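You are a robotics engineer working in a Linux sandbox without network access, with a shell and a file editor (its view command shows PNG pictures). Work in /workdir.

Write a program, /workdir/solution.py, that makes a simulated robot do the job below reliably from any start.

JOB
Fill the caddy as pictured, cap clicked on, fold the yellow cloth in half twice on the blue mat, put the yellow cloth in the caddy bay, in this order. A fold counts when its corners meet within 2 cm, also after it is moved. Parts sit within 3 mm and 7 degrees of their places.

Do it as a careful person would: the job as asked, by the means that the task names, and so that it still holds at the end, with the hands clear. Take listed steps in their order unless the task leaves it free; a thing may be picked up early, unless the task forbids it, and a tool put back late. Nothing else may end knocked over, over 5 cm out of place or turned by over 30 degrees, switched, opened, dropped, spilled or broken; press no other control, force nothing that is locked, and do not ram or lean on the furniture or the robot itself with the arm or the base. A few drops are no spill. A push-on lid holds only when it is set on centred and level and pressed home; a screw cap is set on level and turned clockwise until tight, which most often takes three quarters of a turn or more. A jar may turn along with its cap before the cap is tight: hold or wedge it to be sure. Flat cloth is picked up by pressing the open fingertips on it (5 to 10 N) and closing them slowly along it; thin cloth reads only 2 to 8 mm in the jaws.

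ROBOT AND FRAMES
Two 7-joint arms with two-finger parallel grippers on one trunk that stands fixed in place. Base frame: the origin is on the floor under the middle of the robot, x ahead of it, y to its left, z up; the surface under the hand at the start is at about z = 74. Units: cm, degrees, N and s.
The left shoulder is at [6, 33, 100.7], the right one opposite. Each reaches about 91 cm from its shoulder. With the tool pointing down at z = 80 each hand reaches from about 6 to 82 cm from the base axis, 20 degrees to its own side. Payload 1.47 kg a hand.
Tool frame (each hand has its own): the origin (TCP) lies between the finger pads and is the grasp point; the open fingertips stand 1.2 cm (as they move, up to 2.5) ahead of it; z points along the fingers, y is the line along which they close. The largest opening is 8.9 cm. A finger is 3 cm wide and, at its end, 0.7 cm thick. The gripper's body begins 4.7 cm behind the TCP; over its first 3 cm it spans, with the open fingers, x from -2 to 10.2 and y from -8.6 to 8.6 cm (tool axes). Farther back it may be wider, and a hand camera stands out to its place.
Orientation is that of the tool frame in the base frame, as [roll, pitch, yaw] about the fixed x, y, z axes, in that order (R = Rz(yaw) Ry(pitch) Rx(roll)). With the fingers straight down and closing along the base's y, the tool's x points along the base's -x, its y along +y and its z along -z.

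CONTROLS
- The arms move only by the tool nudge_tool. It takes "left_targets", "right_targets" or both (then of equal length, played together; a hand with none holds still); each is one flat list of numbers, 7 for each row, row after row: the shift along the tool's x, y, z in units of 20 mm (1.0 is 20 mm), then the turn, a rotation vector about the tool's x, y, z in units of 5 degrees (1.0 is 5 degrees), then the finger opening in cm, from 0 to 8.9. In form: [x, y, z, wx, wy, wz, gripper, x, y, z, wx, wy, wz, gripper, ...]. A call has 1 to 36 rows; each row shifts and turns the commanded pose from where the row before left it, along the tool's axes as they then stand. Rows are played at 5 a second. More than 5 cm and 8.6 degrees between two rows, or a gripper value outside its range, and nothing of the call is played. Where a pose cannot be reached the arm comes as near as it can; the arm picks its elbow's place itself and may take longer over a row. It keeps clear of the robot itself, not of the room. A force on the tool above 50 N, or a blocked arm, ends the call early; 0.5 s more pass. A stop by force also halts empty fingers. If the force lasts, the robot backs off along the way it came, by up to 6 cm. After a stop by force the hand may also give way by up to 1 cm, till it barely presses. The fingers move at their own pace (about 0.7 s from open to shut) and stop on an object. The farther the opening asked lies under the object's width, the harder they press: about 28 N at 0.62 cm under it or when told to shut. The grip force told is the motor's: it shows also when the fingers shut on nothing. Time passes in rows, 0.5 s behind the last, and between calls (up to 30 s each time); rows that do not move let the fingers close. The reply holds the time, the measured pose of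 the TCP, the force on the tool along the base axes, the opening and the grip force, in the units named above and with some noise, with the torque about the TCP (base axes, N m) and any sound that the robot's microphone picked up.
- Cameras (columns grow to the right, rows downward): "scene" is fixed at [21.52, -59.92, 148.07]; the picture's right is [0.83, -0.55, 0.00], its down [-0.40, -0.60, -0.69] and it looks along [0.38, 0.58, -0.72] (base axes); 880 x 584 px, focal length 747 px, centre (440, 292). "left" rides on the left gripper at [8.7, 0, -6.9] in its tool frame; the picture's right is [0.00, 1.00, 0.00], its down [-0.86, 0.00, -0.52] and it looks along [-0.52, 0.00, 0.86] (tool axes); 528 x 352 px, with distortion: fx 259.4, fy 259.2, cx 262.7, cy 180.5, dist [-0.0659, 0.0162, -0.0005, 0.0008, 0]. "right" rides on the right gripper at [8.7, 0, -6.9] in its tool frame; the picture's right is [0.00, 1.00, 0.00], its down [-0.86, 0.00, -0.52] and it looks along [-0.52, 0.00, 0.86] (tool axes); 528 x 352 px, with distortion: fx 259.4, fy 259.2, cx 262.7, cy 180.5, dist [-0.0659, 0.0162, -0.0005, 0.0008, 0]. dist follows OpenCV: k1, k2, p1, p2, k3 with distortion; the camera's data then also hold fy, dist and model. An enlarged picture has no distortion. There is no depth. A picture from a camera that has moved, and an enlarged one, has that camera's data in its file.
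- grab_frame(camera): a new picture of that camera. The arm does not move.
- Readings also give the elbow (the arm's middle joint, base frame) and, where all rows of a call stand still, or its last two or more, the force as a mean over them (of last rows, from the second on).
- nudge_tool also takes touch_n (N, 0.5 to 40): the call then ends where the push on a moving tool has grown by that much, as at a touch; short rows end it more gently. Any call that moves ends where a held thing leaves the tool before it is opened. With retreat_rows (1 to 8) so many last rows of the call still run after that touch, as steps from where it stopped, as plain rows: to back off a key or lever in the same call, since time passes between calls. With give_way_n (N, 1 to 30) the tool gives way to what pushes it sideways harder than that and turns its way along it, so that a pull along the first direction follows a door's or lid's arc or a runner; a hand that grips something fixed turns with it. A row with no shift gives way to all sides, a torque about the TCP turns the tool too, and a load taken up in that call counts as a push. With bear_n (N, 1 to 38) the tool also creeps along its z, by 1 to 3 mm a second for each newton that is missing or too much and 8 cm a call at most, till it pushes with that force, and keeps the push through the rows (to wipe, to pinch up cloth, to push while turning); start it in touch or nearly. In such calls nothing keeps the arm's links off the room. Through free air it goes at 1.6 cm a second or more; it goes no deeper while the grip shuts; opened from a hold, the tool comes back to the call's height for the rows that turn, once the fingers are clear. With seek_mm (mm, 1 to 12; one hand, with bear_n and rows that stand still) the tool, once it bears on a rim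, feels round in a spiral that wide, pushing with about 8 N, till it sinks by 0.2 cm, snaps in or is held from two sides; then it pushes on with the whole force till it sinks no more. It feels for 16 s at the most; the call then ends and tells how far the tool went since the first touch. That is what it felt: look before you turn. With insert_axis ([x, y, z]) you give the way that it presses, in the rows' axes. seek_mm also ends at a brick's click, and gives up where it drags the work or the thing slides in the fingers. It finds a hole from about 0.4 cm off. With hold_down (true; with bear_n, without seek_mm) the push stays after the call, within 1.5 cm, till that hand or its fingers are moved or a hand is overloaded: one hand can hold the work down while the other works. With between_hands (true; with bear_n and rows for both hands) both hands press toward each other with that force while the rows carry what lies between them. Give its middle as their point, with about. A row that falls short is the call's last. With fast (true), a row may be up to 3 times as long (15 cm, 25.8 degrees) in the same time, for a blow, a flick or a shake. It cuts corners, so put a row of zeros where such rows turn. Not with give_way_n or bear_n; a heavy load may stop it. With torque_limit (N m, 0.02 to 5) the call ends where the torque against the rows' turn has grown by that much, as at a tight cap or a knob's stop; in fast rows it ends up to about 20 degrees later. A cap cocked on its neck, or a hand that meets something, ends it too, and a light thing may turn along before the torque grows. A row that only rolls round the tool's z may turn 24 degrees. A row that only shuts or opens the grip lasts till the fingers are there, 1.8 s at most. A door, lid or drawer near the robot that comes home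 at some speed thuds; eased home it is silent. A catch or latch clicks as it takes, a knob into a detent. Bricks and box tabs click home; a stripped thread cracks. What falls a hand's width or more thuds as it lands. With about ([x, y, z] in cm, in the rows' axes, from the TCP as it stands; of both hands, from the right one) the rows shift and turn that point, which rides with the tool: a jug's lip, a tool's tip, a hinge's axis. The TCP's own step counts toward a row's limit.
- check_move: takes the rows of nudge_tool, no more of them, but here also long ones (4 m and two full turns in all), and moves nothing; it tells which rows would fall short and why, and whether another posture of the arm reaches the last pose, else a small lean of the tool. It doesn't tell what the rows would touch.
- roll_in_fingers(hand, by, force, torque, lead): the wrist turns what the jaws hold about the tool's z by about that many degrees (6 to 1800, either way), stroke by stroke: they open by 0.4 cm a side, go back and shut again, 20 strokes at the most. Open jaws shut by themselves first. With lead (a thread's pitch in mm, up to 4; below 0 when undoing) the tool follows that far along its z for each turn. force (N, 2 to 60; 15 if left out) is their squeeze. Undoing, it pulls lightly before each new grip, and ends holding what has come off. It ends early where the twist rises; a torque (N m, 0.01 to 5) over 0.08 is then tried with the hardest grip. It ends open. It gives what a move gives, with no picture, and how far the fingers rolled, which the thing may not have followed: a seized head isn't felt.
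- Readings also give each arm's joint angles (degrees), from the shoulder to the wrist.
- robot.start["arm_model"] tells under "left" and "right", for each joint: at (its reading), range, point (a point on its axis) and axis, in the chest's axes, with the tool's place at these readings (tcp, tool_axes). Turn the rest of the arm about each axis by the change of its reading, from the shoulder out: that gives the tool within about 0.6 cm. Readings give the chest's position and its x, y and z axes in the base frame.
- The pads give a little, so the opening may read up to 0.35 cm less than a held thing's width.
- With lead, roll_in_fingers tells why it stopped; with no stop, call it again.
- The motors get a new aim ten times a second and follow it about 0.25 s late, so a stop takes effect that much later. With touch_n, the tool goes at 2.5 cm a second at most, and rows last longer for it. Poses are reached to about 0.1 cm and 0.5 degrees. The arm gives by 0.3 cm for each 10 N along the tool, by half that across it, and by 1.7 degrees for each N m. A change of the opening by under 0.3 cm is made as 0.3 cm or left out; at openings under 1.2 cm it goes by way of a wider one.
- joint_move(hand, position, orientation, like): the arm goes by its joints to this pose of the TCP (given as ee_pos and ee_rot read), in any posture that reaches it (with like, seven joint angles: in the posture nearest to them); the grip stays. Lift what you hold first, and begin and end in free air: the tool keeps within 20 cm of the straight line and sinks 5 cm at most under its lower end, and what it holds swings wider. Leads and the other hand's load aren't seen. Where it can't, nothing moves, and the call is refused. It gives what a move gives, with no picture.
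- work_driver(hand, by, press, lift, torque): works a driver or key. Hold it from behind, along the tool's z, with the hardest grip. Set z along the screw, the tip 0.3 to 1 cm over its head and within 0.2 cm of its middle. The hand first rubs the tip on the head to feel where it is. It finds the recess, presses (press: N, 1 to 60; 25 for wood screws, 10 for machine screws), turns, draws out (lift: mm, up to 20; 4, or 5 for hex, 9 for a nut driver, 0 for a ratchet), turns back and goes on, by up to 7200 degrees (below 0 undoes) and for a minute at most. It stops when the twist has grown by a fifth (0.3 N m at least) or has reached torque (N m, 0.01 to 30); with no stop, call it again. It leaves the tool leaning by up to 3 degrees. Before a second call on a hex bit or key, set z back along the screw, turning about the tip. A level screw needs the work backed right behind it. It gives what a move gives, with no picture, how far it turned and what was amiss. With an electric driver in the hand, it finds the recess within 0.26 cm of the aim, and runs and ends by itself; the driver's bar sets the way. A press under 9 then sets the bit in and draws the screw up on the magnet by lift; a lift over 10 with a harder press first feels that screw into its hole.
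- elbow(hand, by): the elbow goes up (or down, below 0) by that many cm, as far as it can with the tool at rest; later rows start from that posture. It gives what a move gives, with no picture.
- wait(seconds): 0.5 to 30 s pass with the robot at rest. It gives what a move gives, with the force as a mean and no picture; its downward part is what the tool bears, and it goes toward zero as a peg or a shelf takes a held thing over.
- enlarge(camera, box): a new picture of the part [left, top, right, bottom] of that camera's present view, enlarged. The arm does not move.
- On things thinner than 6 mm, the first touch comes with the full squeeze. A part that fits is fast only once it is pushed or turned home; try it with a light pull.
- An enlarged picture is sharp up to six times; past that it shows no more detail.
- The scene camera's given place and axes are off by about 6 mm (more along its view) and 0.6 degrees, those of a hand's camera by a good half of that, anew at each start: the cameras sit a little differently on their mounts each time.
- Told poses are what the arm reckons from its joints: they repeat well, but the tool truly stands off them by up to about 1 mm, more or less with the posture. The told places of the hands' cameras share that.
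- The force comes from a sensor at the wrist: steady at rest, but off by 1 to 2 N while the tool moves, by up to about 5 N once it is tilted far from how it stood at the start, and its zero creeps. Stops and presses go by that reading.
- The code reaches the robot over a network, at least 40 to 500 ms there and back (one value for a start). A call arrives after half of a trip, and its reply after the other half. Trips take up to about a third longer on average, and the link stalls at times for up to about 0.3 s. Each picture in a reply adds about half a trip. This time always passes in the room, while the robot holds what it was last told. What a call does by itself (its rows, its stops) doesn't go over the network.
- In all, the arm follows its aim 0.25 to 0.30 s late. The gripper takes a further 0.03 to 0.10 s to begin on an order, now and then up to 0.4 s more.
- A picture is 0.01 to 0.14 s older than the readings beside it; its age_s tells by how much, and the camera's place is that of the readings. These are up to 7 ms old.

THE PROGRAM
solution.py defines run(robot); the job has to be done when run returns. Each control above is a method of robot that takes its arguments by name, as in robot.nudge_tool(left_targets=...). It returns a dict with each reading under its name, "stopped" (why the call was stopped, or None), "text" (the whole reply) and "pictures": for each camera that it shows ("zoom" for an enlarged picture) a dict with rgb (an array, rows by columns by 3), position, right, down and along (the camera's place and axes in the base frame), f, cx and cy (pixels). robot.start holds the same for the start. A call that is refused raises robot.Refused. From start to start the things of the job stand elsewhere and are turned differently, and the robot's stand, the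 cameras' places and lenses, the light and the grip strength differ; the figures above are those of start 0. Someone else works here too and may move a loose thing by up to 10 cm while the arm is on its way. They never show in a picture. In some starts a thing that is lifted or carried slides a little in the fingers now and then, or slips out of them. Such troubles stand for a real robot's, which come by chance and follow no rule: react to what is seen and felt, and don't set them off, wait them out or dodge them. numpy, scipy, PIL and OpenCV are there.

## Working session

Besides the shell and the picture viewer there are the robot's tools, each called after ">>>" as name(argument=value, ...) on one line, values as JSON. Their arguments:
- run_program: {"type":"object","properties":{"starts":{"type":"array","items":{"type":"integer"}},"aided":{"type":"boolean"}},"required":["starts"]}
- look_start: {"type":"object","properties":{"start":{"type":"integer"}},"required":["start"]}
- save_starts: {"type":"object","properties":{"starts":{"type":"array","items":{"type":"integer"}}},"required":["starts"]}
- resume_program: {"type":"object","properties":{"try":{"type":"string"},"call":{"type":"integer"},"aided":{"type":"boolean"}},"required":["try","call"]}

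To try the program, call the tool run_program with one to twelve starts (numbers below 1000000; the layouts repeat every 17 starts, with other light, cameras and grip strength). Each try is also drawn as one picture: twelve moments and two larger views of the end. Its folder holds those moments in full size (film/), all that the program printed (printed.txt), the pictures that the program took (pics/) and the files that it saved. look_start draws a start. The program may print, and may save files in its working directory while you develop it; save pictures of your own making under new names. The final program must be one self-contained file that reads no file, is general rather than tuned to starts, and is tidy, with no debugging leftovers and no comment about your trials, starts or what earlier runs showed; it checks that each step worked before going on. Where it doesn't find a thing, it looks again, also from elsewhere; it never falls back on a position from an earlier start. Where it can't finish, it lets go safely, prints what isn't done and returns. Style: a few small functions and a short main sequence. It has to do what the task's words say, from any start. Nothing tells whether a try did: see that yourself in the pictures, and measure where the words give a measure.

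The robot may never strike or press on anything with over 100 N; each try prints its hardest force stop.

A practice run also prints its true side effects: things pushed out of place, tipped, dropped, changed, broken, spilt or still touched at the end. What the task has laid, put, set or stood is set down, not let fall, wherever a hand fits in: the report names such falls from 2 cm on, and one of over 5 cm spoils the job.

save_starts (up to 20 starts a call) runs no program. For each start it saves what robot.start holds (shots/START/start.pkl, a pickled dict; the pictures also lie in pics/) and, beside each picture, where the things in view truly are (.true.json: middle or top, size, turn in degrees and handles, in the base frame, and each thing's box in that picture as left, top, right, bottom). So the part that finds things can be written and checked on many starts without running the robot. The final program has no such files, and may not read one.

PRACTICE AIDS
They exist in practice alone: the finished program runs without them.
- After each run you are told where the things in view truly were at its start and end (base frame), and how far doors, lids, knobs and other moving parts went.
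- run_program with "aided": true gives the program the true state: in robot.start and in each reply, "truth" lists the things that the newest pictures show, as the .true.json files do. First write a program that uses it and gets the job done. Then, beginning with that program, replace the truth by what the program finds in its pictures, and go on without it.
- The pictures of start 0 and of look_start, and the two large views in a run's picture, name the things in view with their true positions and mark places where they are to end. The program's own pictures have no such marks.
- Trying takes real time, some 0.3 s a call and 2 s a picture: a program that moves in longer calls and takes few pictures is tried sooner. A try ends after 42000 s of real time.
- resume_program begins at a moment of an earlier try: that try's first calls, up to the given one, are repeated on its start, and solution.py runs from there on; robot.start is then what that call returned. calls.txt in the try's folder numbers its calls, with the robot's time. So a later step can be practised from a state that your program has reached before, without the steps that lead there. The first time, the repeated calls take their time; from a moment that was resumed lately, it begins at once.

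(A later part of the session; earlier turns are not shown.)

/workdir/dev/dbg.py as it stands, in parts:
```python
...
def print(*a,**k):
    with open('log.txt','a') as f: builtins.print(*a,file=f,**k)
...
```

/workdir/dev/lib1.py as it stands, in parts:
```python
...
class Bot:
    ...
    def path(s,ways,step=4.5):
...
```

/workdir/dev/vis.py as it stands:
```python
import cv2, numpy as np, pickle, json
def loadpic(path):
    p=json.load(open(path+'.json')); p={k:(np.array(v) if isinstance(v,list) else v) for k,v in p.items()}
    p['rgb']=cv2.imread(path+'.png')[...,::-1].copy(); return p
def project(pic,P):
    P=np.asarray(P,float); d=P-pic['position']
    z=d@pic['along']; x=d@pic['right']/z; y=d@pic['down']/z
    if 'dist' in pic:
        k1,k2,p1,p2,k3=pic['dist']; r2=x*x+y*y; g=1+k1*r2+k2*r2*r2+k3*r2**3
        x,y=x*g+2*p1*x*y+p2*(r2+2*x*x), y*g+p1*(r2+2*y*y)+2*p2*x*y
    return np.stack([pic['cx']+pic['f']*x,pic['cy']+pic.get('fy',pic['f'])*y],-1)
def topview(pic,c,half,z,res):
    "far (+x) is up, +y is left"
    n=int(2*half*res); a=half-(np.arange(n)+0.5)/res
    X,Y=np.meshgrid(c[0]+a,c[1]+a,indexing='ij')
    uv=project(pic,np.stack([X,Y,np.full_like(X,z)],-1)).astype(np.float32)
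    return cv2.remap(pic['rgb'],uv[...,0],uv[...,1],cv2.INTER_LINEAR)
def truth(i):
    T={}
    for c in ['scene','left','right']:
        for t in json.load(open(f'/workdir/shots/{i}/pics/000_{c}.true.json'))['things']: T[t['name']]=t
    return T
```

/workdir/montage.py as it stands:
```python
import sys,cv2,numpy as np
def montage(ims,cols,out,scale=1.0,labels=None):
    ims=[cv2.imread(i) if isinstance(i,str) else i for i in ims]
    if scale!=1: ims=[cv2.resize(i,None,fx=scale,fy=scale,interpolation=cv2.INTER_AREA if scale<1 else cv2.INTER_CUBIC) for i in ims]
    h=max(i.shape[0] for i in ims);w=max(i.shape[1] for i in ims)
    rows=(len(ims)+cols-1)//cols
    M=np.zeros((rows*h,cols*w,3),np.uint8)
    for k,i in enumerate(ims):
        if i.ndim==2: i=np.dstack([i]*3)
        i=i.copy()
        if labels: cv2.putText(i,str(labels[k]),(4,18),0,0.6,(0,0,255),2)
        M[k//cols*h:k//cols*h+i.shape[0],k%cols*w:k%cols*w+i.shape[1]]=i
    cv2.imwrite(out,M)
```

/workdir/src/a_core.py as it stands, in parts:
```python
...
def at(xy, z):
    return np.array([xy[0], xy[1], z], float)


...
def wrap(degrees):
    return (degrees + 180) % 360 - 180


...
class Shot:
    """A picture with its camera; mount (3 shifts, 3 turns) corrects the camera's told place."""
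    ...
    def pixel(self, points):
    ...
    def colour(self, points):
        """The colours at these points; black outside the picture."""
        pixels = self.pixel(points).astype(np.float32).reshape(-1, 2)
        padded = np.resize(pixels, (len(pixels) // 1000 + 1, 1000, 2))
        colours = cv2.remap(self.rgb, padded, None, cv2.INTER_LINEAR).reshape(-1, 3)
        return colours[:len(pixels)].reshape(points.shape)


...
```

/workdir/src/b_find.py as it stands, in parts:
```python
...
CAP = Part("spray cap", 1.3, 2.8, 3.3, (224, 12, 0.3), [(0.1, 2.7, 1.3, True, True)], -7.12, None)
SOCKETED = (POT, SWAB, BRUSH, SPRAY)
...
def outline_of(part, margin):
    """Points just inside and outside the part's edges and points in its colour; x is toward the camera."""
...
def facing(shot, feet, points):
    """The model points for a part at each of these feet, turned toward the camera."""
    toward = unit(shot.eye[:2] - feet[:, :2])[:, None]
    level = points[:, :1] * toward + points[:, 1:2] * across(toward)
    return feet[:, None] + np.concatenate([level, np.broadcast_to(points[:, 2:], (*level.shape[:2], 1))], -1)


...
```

View /workdir/tmp/m.png

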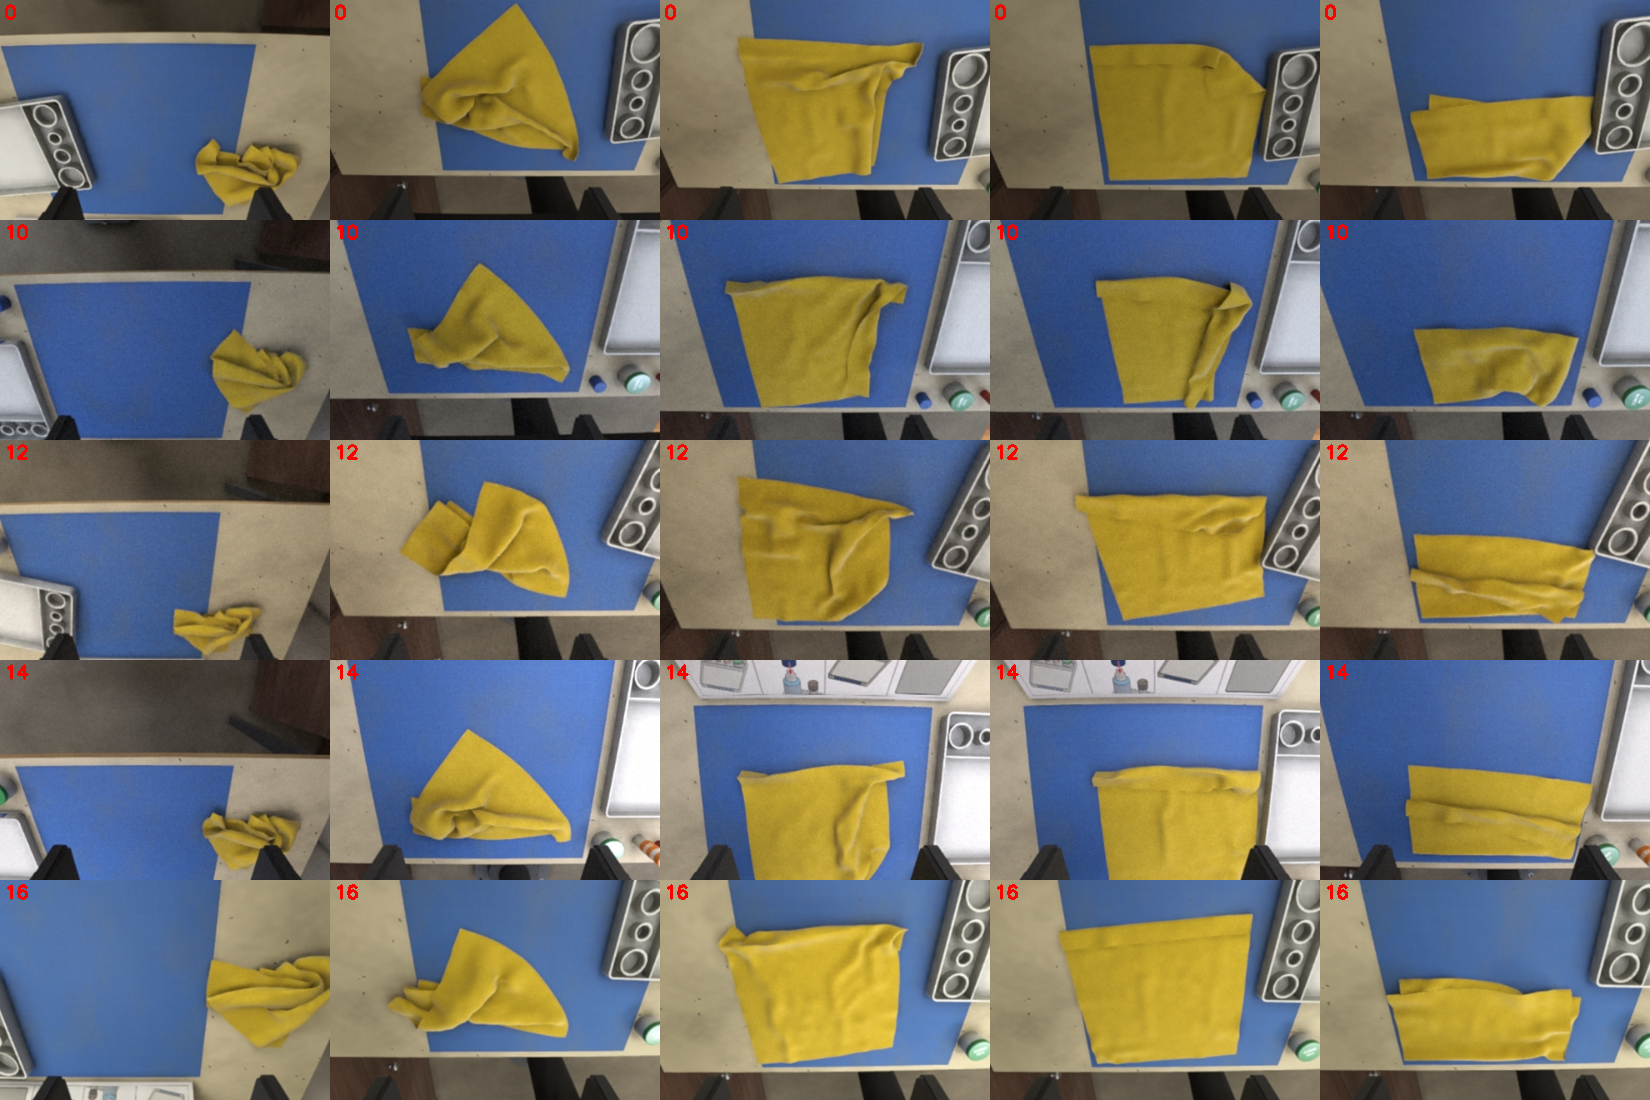

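View /workdir/tmp/m2.png

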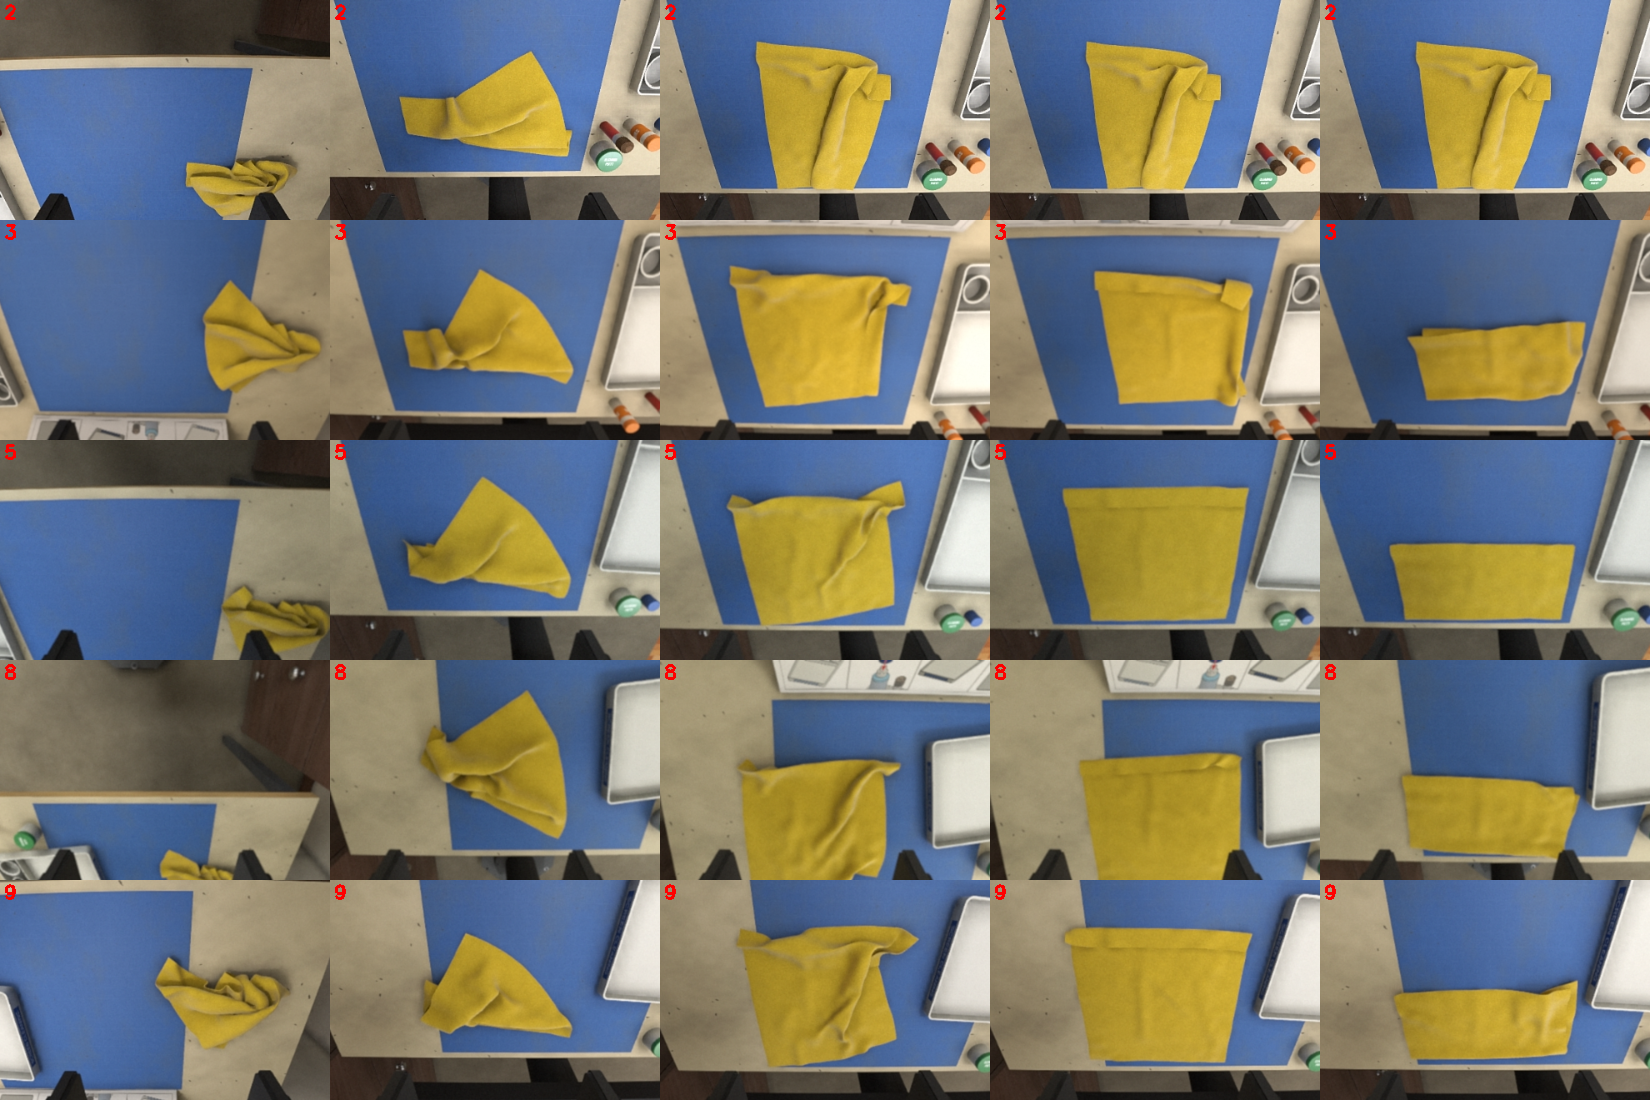

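```bash
cd /workdir; python3 -c "
import sys; sys.path.insert(0,'dev')
from vis import *
from montage import montage; import glob,cv2
ims=[];lab=[]
for s in (14,16,8,9):
    f=sorted(glob.glob(f'runs/014_start{s}/pics/*_left.png'))[1:5]; m=truth(s)['blue mat']['top']
    for x in f: ims.append(topview(loadpic(x[:-4]),(m[0]-3,m[1]+3),22,74.2,9)[...,::-1].copy()); lab.append(str(s))
for s in (0,10,2,3):
    f=sorted(glob.glob(f'runs/014_start{s}/pics/*_left.png'))[1:2]; m=truth(s)['blue mat']['top']
    for x in f: ims.append(topview(loadpic(x[:-4]),(m[0]-3,m[1]+3),22,74.2,9)[...,::-1].copy()); lab.append(str(s))
montage(ims,4,'tmp/m.png',1,lab)"; for s in 0 10 2 3; do tail -8 runs/014_start$s/log.txt | cut -c1-200; done
```

```text
   shut 5.7s t 26.3 right [40.19 11.41 76.81 20.7   0.41  0.05] F [0.7, -1.6, 7.5] w 0.0 18.5 J [ 33  35  21 106 -18  42  44]
 cloth [[56.6, 34.5, 74.2], [48.8, 32.4, 74.2], [39.3, 8.7, 74.2], [66.0, 18.4, 74.2]] open 0.49 top 77.9 sides [ 8.1 25.5 28.4 18.6]
   bear 1.5s t 31.9 left [63.64 20.06 76.73 20.3  -0.02 -0.22] F [-1.5, 0.4, 7.4] w 4.03 0.9 J [15 38 -3 98  2 44 31]
   bear 1.5s t 31.9 right [40.18 11.78 76.78 20.3   0.26 -0.12] F [-0.9, -1.1, 6.6] w 4.03 1.1 J [ 34  35  20 105 -18  42  44]
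  slow: rows 1 took 5.8
   shut 5.8s t 37.7 left [63.73 20.11 76.78 20.3   0.14 -0.38] F [0.1, 0.3, 7.3] w 0.29 9.2 J [15 38 -2 98  3 44 31]
   shut 5.8s t 37.7 right [40.34 11.72 76.83 20.1   0.18  0.38] F [0.7, -1.4, 6.9] w 0.0 20.2 J [ 34  35  21 106 -18  42  44]
 cloth [[56.8, 34.5, 74.2], [48.8, 32.4, 74.2], [39.3, 9.0, 74.2], [66.5, 17.9, 74.2]] open 0.5 top 78.0 sides [ 8.3 25.3 28.6 19.2]
   shut 5.7s t 27.9 right [39.13  5.2  76.74 34.6   0.25  0.17] F [1.2, -0.6, 6.8] w 0.0 19.9 J [ 26  27  23 120 -18  36  27]
 cloth [[50.6, 31.9, 74.2], [46.7, 28.3, 74.2], [38.9, 2.4, 74.2], [62.1, 17.7, 74.2]] open 0.43 top 79.0 sides [ 5.3 27.  27.8 18.3]
   bear 1.5s t 33.3 left [59.33 18.71 76.66 33.5   0.   -0.  ] F [-2.3, 0.1, 7.8] w 4.0 1.1 J [ 24  32 -10 109   8  40  43]
   bear 1.5s t 33.3 right [39.09  5.53 76.69 33.6  -0.14 -0.33] F [-0.8, -0.9, 6.6] w 4.03 0.9 J [ 27  28  23 119 -17  37  28]
  slow: rows 1 took 5.7
   shut 5.7s t 39.0 left [59.39 18.81 76.73 33.5   0.53 -0.25] F [0.1, 0.8, 7.6] w 0.29 6.2 J [ 24  32 -10 109   8  39  43]
   shut 5.7s t 39.0 right [39.23  5.59 76.78 33.5  -0.14  0.03] F [1.6, 0.0, 6.3] w 0.07 27.0 J [ 27  27  23 119 -17  37  28]
 cloth [[50.6, 32.1, 74.2], [46.7, 28.3, 74.2], [38.8, 2.7, 74.2], [62.5, 17.6, 74.2]] open 0.43 top 78.9 sides [ 5.4 26.8 28.  18.8]
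   bear 1.6s t 33.0 left [63.18  0.41 76.74 18.5   0.22 -0.03] F [-2.1, 0.5, 7.7] w 4.0 0.6 J [ 37  51 -10  76  10  54  43]
   bear 1.6s t 33.0 right [46.09 -5.17 76.76 18.6   0.38 -0.19] F [-1.1, -1.1, 6.7] w 4.03 1.3 J [ 21  23  14 124 -11  34  24]
  slow: rows 1 took 5.8
   shut 5.8s t 38.8 left [63.26  0.41 76.81 18.5   0.19  0.06] F [-0.7, -0.4, 8.0] w 0.31 4.8 J [ 37  51 -10  75  10  54  43]
   shut 5.8s t 38.8 right [46.28 -5.18 76.83 18.6   0.41  0.03] F [0.2, -2.1, 7.8] w 0.11 0.9 J [ 20  23  14 124 -10  34  24]
  stopped: stopped in row 3 (right hand): the held thing left the tool; the commanded pose is now the measured one
lifted cloth [[55.5, 23.2, 74.2], [51.0, 18.1, 74.2], [45.9, -8.0, 74.2], [64.8, 0.7, 78.1]] open 0.44 top 80.9 sides [ 6.8 26.6 21.2 24.7]
 cloth [[55.5, 23.2, 74.2], [51.0, 18.1, 74.2], [45.9, -8.0, 74.2], [66.6, -4.1, 74.3]] open 0.48 top 77.1 sides [ 6.8 26.6 21.1 29.5]
  slow: rows 4 took 3.5
 cloth [[45.7, 27.8, 74.2], [39.3, 24.0, 74.2], [34.1, -2.8, 74.2], [56.6, 13.2, 74.2]] open 0.41 top 78.7 sides [ 7.4 27.3 27.6 18.2]
   bear 1.5s t 30.6 left [53.75 14.12 76.7  35.7   0.08  0.06] F [-1.2, 0.5, 7.0] w 4.0 1.0 J [ 31  26 -10 118   7  36  52]
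   bear 1.5s t 30.6 right [34.25  0.31 76.68 35.2  -0.11 -0.2 ] F [-1.0, -1.7, 7.3] w 4.03 1.3 J [ 23  17  26 135 -15  30  26]
  slow: rows 1 took 5.8
   shut 5.8s t 36.4 left [53.85 14.09 76.78 35.6   0.24  0.17] F [-0.4, -0.3, 7.3] w 0.32 4.7 J [ 31  26 -10 118   7  36  52]
   shut 5.8s t 36.4 right [34.34  0.31 76.75 35.5   0.02  0.14] F [0.8, -1.3, 8.1] w 0.0 19.9 J [ 22  17  26 136 -15  30  25]
 cloth [[45.7, 27.8, 74.2], [39.3, 24.0, 74.2], [34.1, -2.5, 74.2], [56.8, 12.9, 74.2]] open 0.42 top 78.2 sides [ 7.4 27.  27.4 18.6]
```

View /workdir/tmp/m.png

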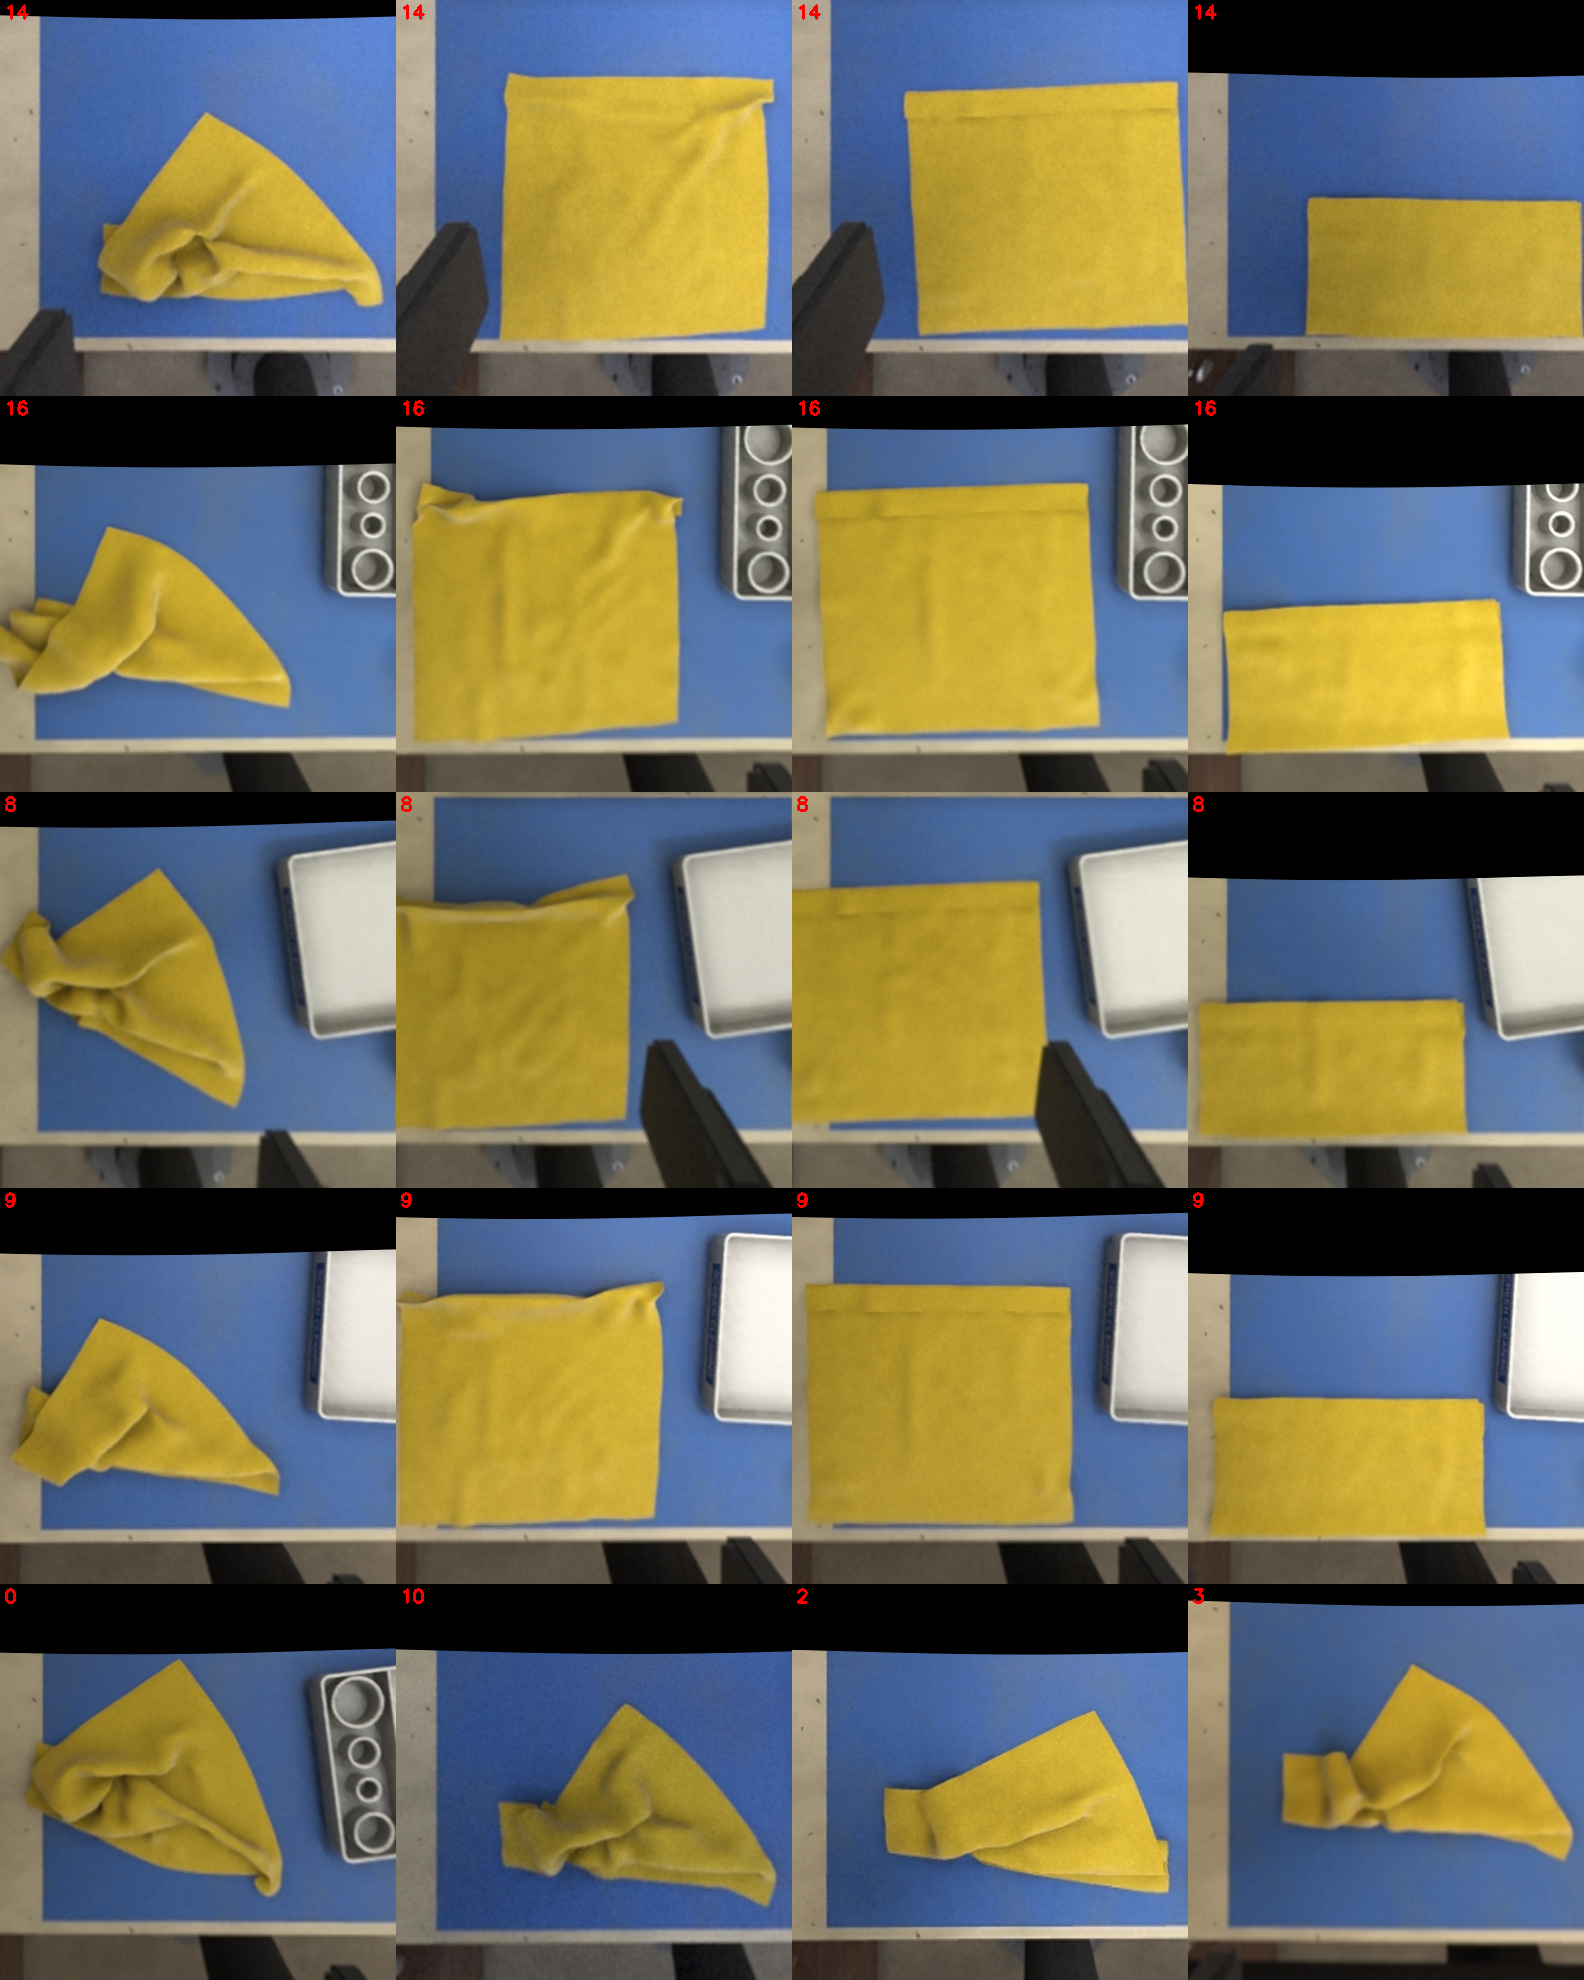

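```bash
cd /workdir; python3 -c "
import sys; sys.path.insert(0,'dev')
from vis import *
from montage import montage; import glob,cv2
print(truth(0)['yellow cloth'])
ims=[];lab=[]
for s in range(17):
    T=truth(s); c=T['yellow cloth']['centre']; m=T['blue mat']['top']
    best=None
    for k in (s,s+17):
      for cam in ('left','scene'):
        im=topview(loadpic(f'shots/{k}/pics/000_{cam}'),c,17,74.5,9); h=cv2.cvtColor(im,cv2.COLOR_RGB2HSV)
        a=((abs(h[...,0].astype(int)-25)<8)&(h[...,1]>150)).sum()*(1.25 if cam=='left' else 1)
        if best is None or a>best[0]: best=(a,im[...,::-1].copy(),k,cam)
    ims.append(best[1]); lab.append(f'{best[2]}{best[3][0]}')
    print(s,'mat',m[:2],'cloth-mat',np.round(np.array(c[:2])-m[:2],1),np.round(np.array(truth(s+17)['yellow cloth']['centre'][:2])-m[:2],1))
montage(ims,6,'tmp/m.png',1,lab)"
```

```text
{'name': 'yellow cloth', 'centre': [59.8, 38.2, 75.8], 'corners': [[53.0, 28.9, 74.2], [59.7, 26.3, 76.8], [70.9, 39.2, 74.1], [56.4, 46.8, 75.3]], 'top_z': 80.2, 'own_corners': [[63.3, 43.2, 74.1], [55.2, 40.1, 74.1], [53.0, 28.9, 74.2], [70.9, 39.2, 74.1]], 'lies_open': 0.27, 'box': [488, 154, 536, 236]}
0 mat [55.2, 13.5] cloth-mat [ 4.6 24.7] [ 4.6 24.6]
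1 mat [50.2, 8.5] cloth-mat [ 0.2 20. ] [ 0.2 20. ]
2 mat [60.2, 8.5] cloth-mat [ 2.2 23.2] [ 2.2 23.2]
3 mat [45.2, 13.5] cloth-mat [ 3.1 24.4] [ 3.1 24.4]
4 mat [60.2, 8.5] cloth-mat [-0.2 29.7] [-0.2 29.7]
5 mat [60.2, 18.5] cloth-mat [ 3.4 32.9] [ 3.4 32.9]
6 mat [60.2, 8.5] cloth-mat [-3.8 22.7] [-3.8 22.7]
7 mat [55.2, 13.5] cloth-mat [ 3.9 25.5] [ 3.9 25.5]
8 mat [70.2, 3.5] cloth-mat [ 4.2 20.3] [ 4.2 20.3]
9 mat [50.2, 13.5] cloth-mat [-2.9 28.1] [-2.9 28.1]
10 mat [55.2, 18.5] cloth-mat [-1.3 26.3] [-1.3 26.3]
11 mat [70.2, 3.5] cloth-mat [ 2.8 22.2] [ 2.8 22.2]
12 mat [60.2, 8.5] cloth-mat [ 6.7 24. ] [ 6.7 24. ]
13 mat [60.2, 8.5] cloth-mat [-4.3 27. ] [-4.3 27. ]
14 mat [70.2, 13.5] cloth-mat [-3.6 28. ] [-3.6 28. ]
15 mat [60.2, 13.5] cloth-mat [-4.2 27.5] [-4.2 27.5]
16 mat [60.2, 18.5] cloth-mat [ 1.3 31.5] [ 1.3 31.5]
```

View /workdir/tmp/m.png

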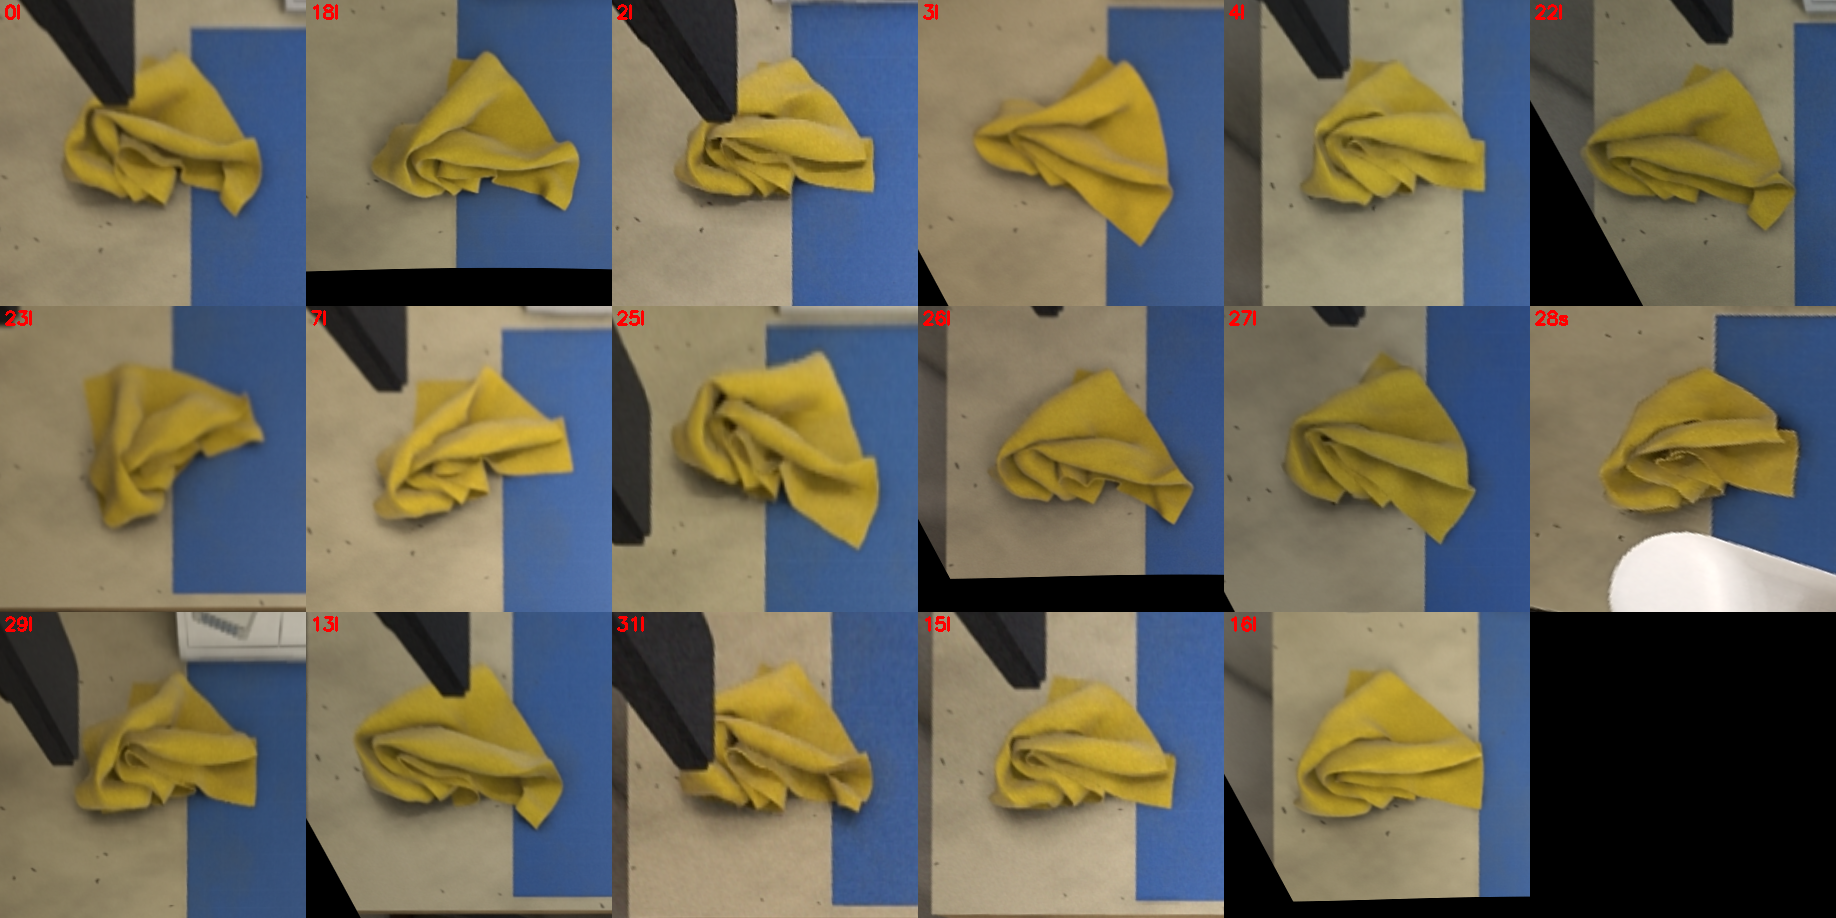

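```bash
cd /workdir; cat > tmp/t2.py <<'E'
import sys,time,re,glob; sys.path.insert(0,'/workdir/dev')
from vis import loadpic,truth
exec(open('/workdir/src/a_core.py').read()+open('/workdir/src/b_find.py').read())
np.set_printoptions(precision=2,suppress=True,linewidth=200)
for s in (0,2,3,8,11,16):
    T=truth(s); d=f'/workdir/runs/031_start{s}'; log=open(d+'/log.txt').read()
    mount=np.array(re.search(r'CAL \[(.*?)\]',log).group(1).split(),float)[5:]*(s!=11)
    for part in (*SOCKETED,CAP):
        name=[n for n in T if part.name in n][0]; c=np.array(T[name]['centre']); out=[]
        for f in sorted(glob.glob(d+'/pics/*_right.png'))[1:6]:
            sh=Shot(loadpic(f[:-4]),mount); feet=at(c,74)[None]
            pts=facing(sh,feet,outline_of(part,0)[2]); px=sh.pixel(pts)[0]
            if (px<0).any() or (px>[527,351]).any(): continue
            hsv=cv2.cvtColor(sh.colour(pts).astype(np.float32),cv2.COLOR_RGB2HSV)[0]; hsv[:,0]=part.colour[0]+wrap(hsv[:,0]-part.colour[0])
            m=np.median(hsv,0); out.append('%d/%.2f/%d'%tuple(m))
        print(s,part.name,*out)
E
python3 tmp/t2.py | sort -k2,3 -s; sed -n 1,12p runs/031_start2/calls.txt | cut -c1-150
```

```text
0 dust brush 10/0.57/114 6/0.67/124 6/0.68/109 7/0.43/77 9/0.58/120
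2 dust brush 12/0.46/143 6/0.69/88 5/0.65/107 13/0.46/130
3 dust brush 12/0.60/107 8/0.72/101 7/0.71/102 9/0.70/109 13/0.61/114
8 dust brush 13/0.60/151 9/0.68/137 9/0.70/115 9/0.71/119 13/0.58/143
11 dust brush 12/0.58/93 9/0.64/103 9/0.64/99 12/0.54/104 12/0.57/91
16 dust brush 10/0.66/126 8/0.73/119 8/0.73/105 10/0.66/127
0 putty pot 133/0.52/101 134/0.52/124 132/0.47/110 132/0.32/116 132/0.53/106
2 putty pot 134/0.49/129 213/0.14/43 121/0.06/41 136/0.50/121
3 putty pot 121/0.42/110 123/0.46/119 118/0.39/95 118/0.34/124 121/0.40/118
8 putty pot 126/0.45/143 129/0.52/129 128/0.52/104 129/0.49/122 128/0.48/137
11 putty pot 102/0.21/99 124/0.42/96 129/0.47/109 104/0.20/99
16 putty pot 127/0.50/127 130/0.52/116 129/0.50/110 130/0.49/108 127/0.51/128
0 screen spray 203/0.52/150 202/0.48/147 202/0.45/152 203/0.52/151
2 screen spray 202/0.49/198 201/0.53/160 201/0.52/119 201/0.52/138 202/0.49/185
3 screen spray 197/0.37/136 195/0.39/119 193/0.37/93 197/0.40/145
8 screen spray 195/0.44/158 46/0.12/33 195/0.45/141 196/0.46/160
11 screen spray 199/0.40/132 196/0.24/144 201/0.42/108 199/0.39/106 198/0.40/132
16 screen spray 198/0.47/149 41/0.14/27 196/0.42/105 198/0.48/150
0 spray cap 224/0.42/105 222/0.47/96 387/0.12/46 223/0.42/107
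2 spray cap 220/0.44/163 219/0.52/91 220/0.52/78 220/0.47/113 220/0.46/148
3 spray cap 221/0.38/117 223/0.38/86 222/0.42/78 221/0.46/130
8 spray cap 218/0.42/126 219/0.51/135
11 spray cap 222/0.36/94 220/0.42/106 221/0.46/75 222/0.40/106 222/0.33/87
16 spray cap 220/0.38/146 219/0.47/96 219/0.45/93 221/0.33/142
0 swab tube
2 swab tube 28/0.61/208 26/0.17/47 28/0.55/134 28/0.74/177 28/0.64/199
3 swab tube 25/0.76/158 24/0.81/141 24/0.79/153 25/0.77/166
8 swab tube 27/0.68/190 26/0.66/187
11 swab tube 26/0.48/133 25/0.11/40 41/0.15/46 26/0.47/134
16 swab tube 28/0.69/189 26/0.66/182 26/0.67/162 28/0.69/188
1 3.7 s joint_move
2 8.1 s joint_move
3 9.3 s nudge_tool
4 10.8 s nudge_tool
5 11.2 s grab_frame
6 16.8 s nudge_tool
7 17.1 s grab_frame
8 20.7 s nudge_tool
9 21.0 s grab_frame
10 24.7 s nudge_tool
11 25.0 s grab_frame
12 29.8 s nudge_tool
```

```bash
cd /workdir; cat > tmp/t3.py <<'E'
import sys,time,re,glob; sys.path.insert(0,'/workdir/dev'); sys.path.insert(0,'/workdir')
from vis import loadpic,truth
from montage import montage
exec(open('/workdir/src/a_core.py').read()+open('/workdir/src/b_find.py').read())
np.set_printoptions(precision=2,suppress=True,linewidth=200)
ims=[]
for s,k in ((2,1),(2,4),(3,2)):
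    T=truth(s); d=f'/workdir/runs/031_start{s}'; log=open(d+'/log.txt').read()
    mount=np.array(re.search(r'CAL \[(.*?)\]',log).group(1).split(),float)[5:]
    for part in (*SOCKETED,CAP):
        name=[n for n in T if part.name in n][0]; c=np.array(T[name]['centre'])
        f=sorted(glob.glob(d+'/pics/*_right.png'))[k]
        sh=Shot(loadpic(f[:-4]),mount); feet=at(c,74)[None]
        ins,outs,col=[sh.pixel(facing(sh,feet,p))[0] for p in outline_of(part,0.25)]; m=ins.mean(0).astype(int)
        im=cv2.getRectSubPix(sh.rgb,(64,64),(m[0]-.5,m[1]-.5)); im=cv2.resize(im,None,fx=5,fy=5,interpolation=0).astype(np.uint8)[...,::-1].copy()
        for P,cc in((ins,(0,255,0)),(outs,(0,0,255)),(col,(255,255,255))):
            for p in P: cv2.circle(im,tuple(((p-m+32.5)*5).astype(int)),1,cc,-1)
        ims.append(im)
        if part is CAP: print(sh.colour(facing(sh,feet,outline_of(part,0)[2]))[0][::3])
montage(ims,5,'/workdir/tmp/m.png',1)
E
python3 tmp/t3.py
```

```text
[[125.8  137.4  152.28]
 [ 97.53 103.98 119.55]
 [ 98.44 105.77 118.91]
 [108.08 115.74 133.64]
 [ 81.57 121.82 203.44]
 [ 81.59 121.18 200.27]
 [ 77.77 115.9  191.86]]
[[ 71.88  80.28  98.43]
 [ 51.85  62.85  88.31]
 [ 49.46  61.39  86.93]
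 [ 72.26  78.91  95.99]
 [ 62.33  99.69 180.55]
 [ 55.27  94.61 171.49]
 [ 58.11  96.25 173.45]]
[[ 60.85  65.79  81.76]
 [ 51.97  60.37  81.53]
 [ 55.96  59.42  75.85]
 [111.18 102.46  94.08]
 [  0.     0.     0.  ]
 [ 93.81 119.7  177.88]
 [ 62.53  76.86 110.64]]
```

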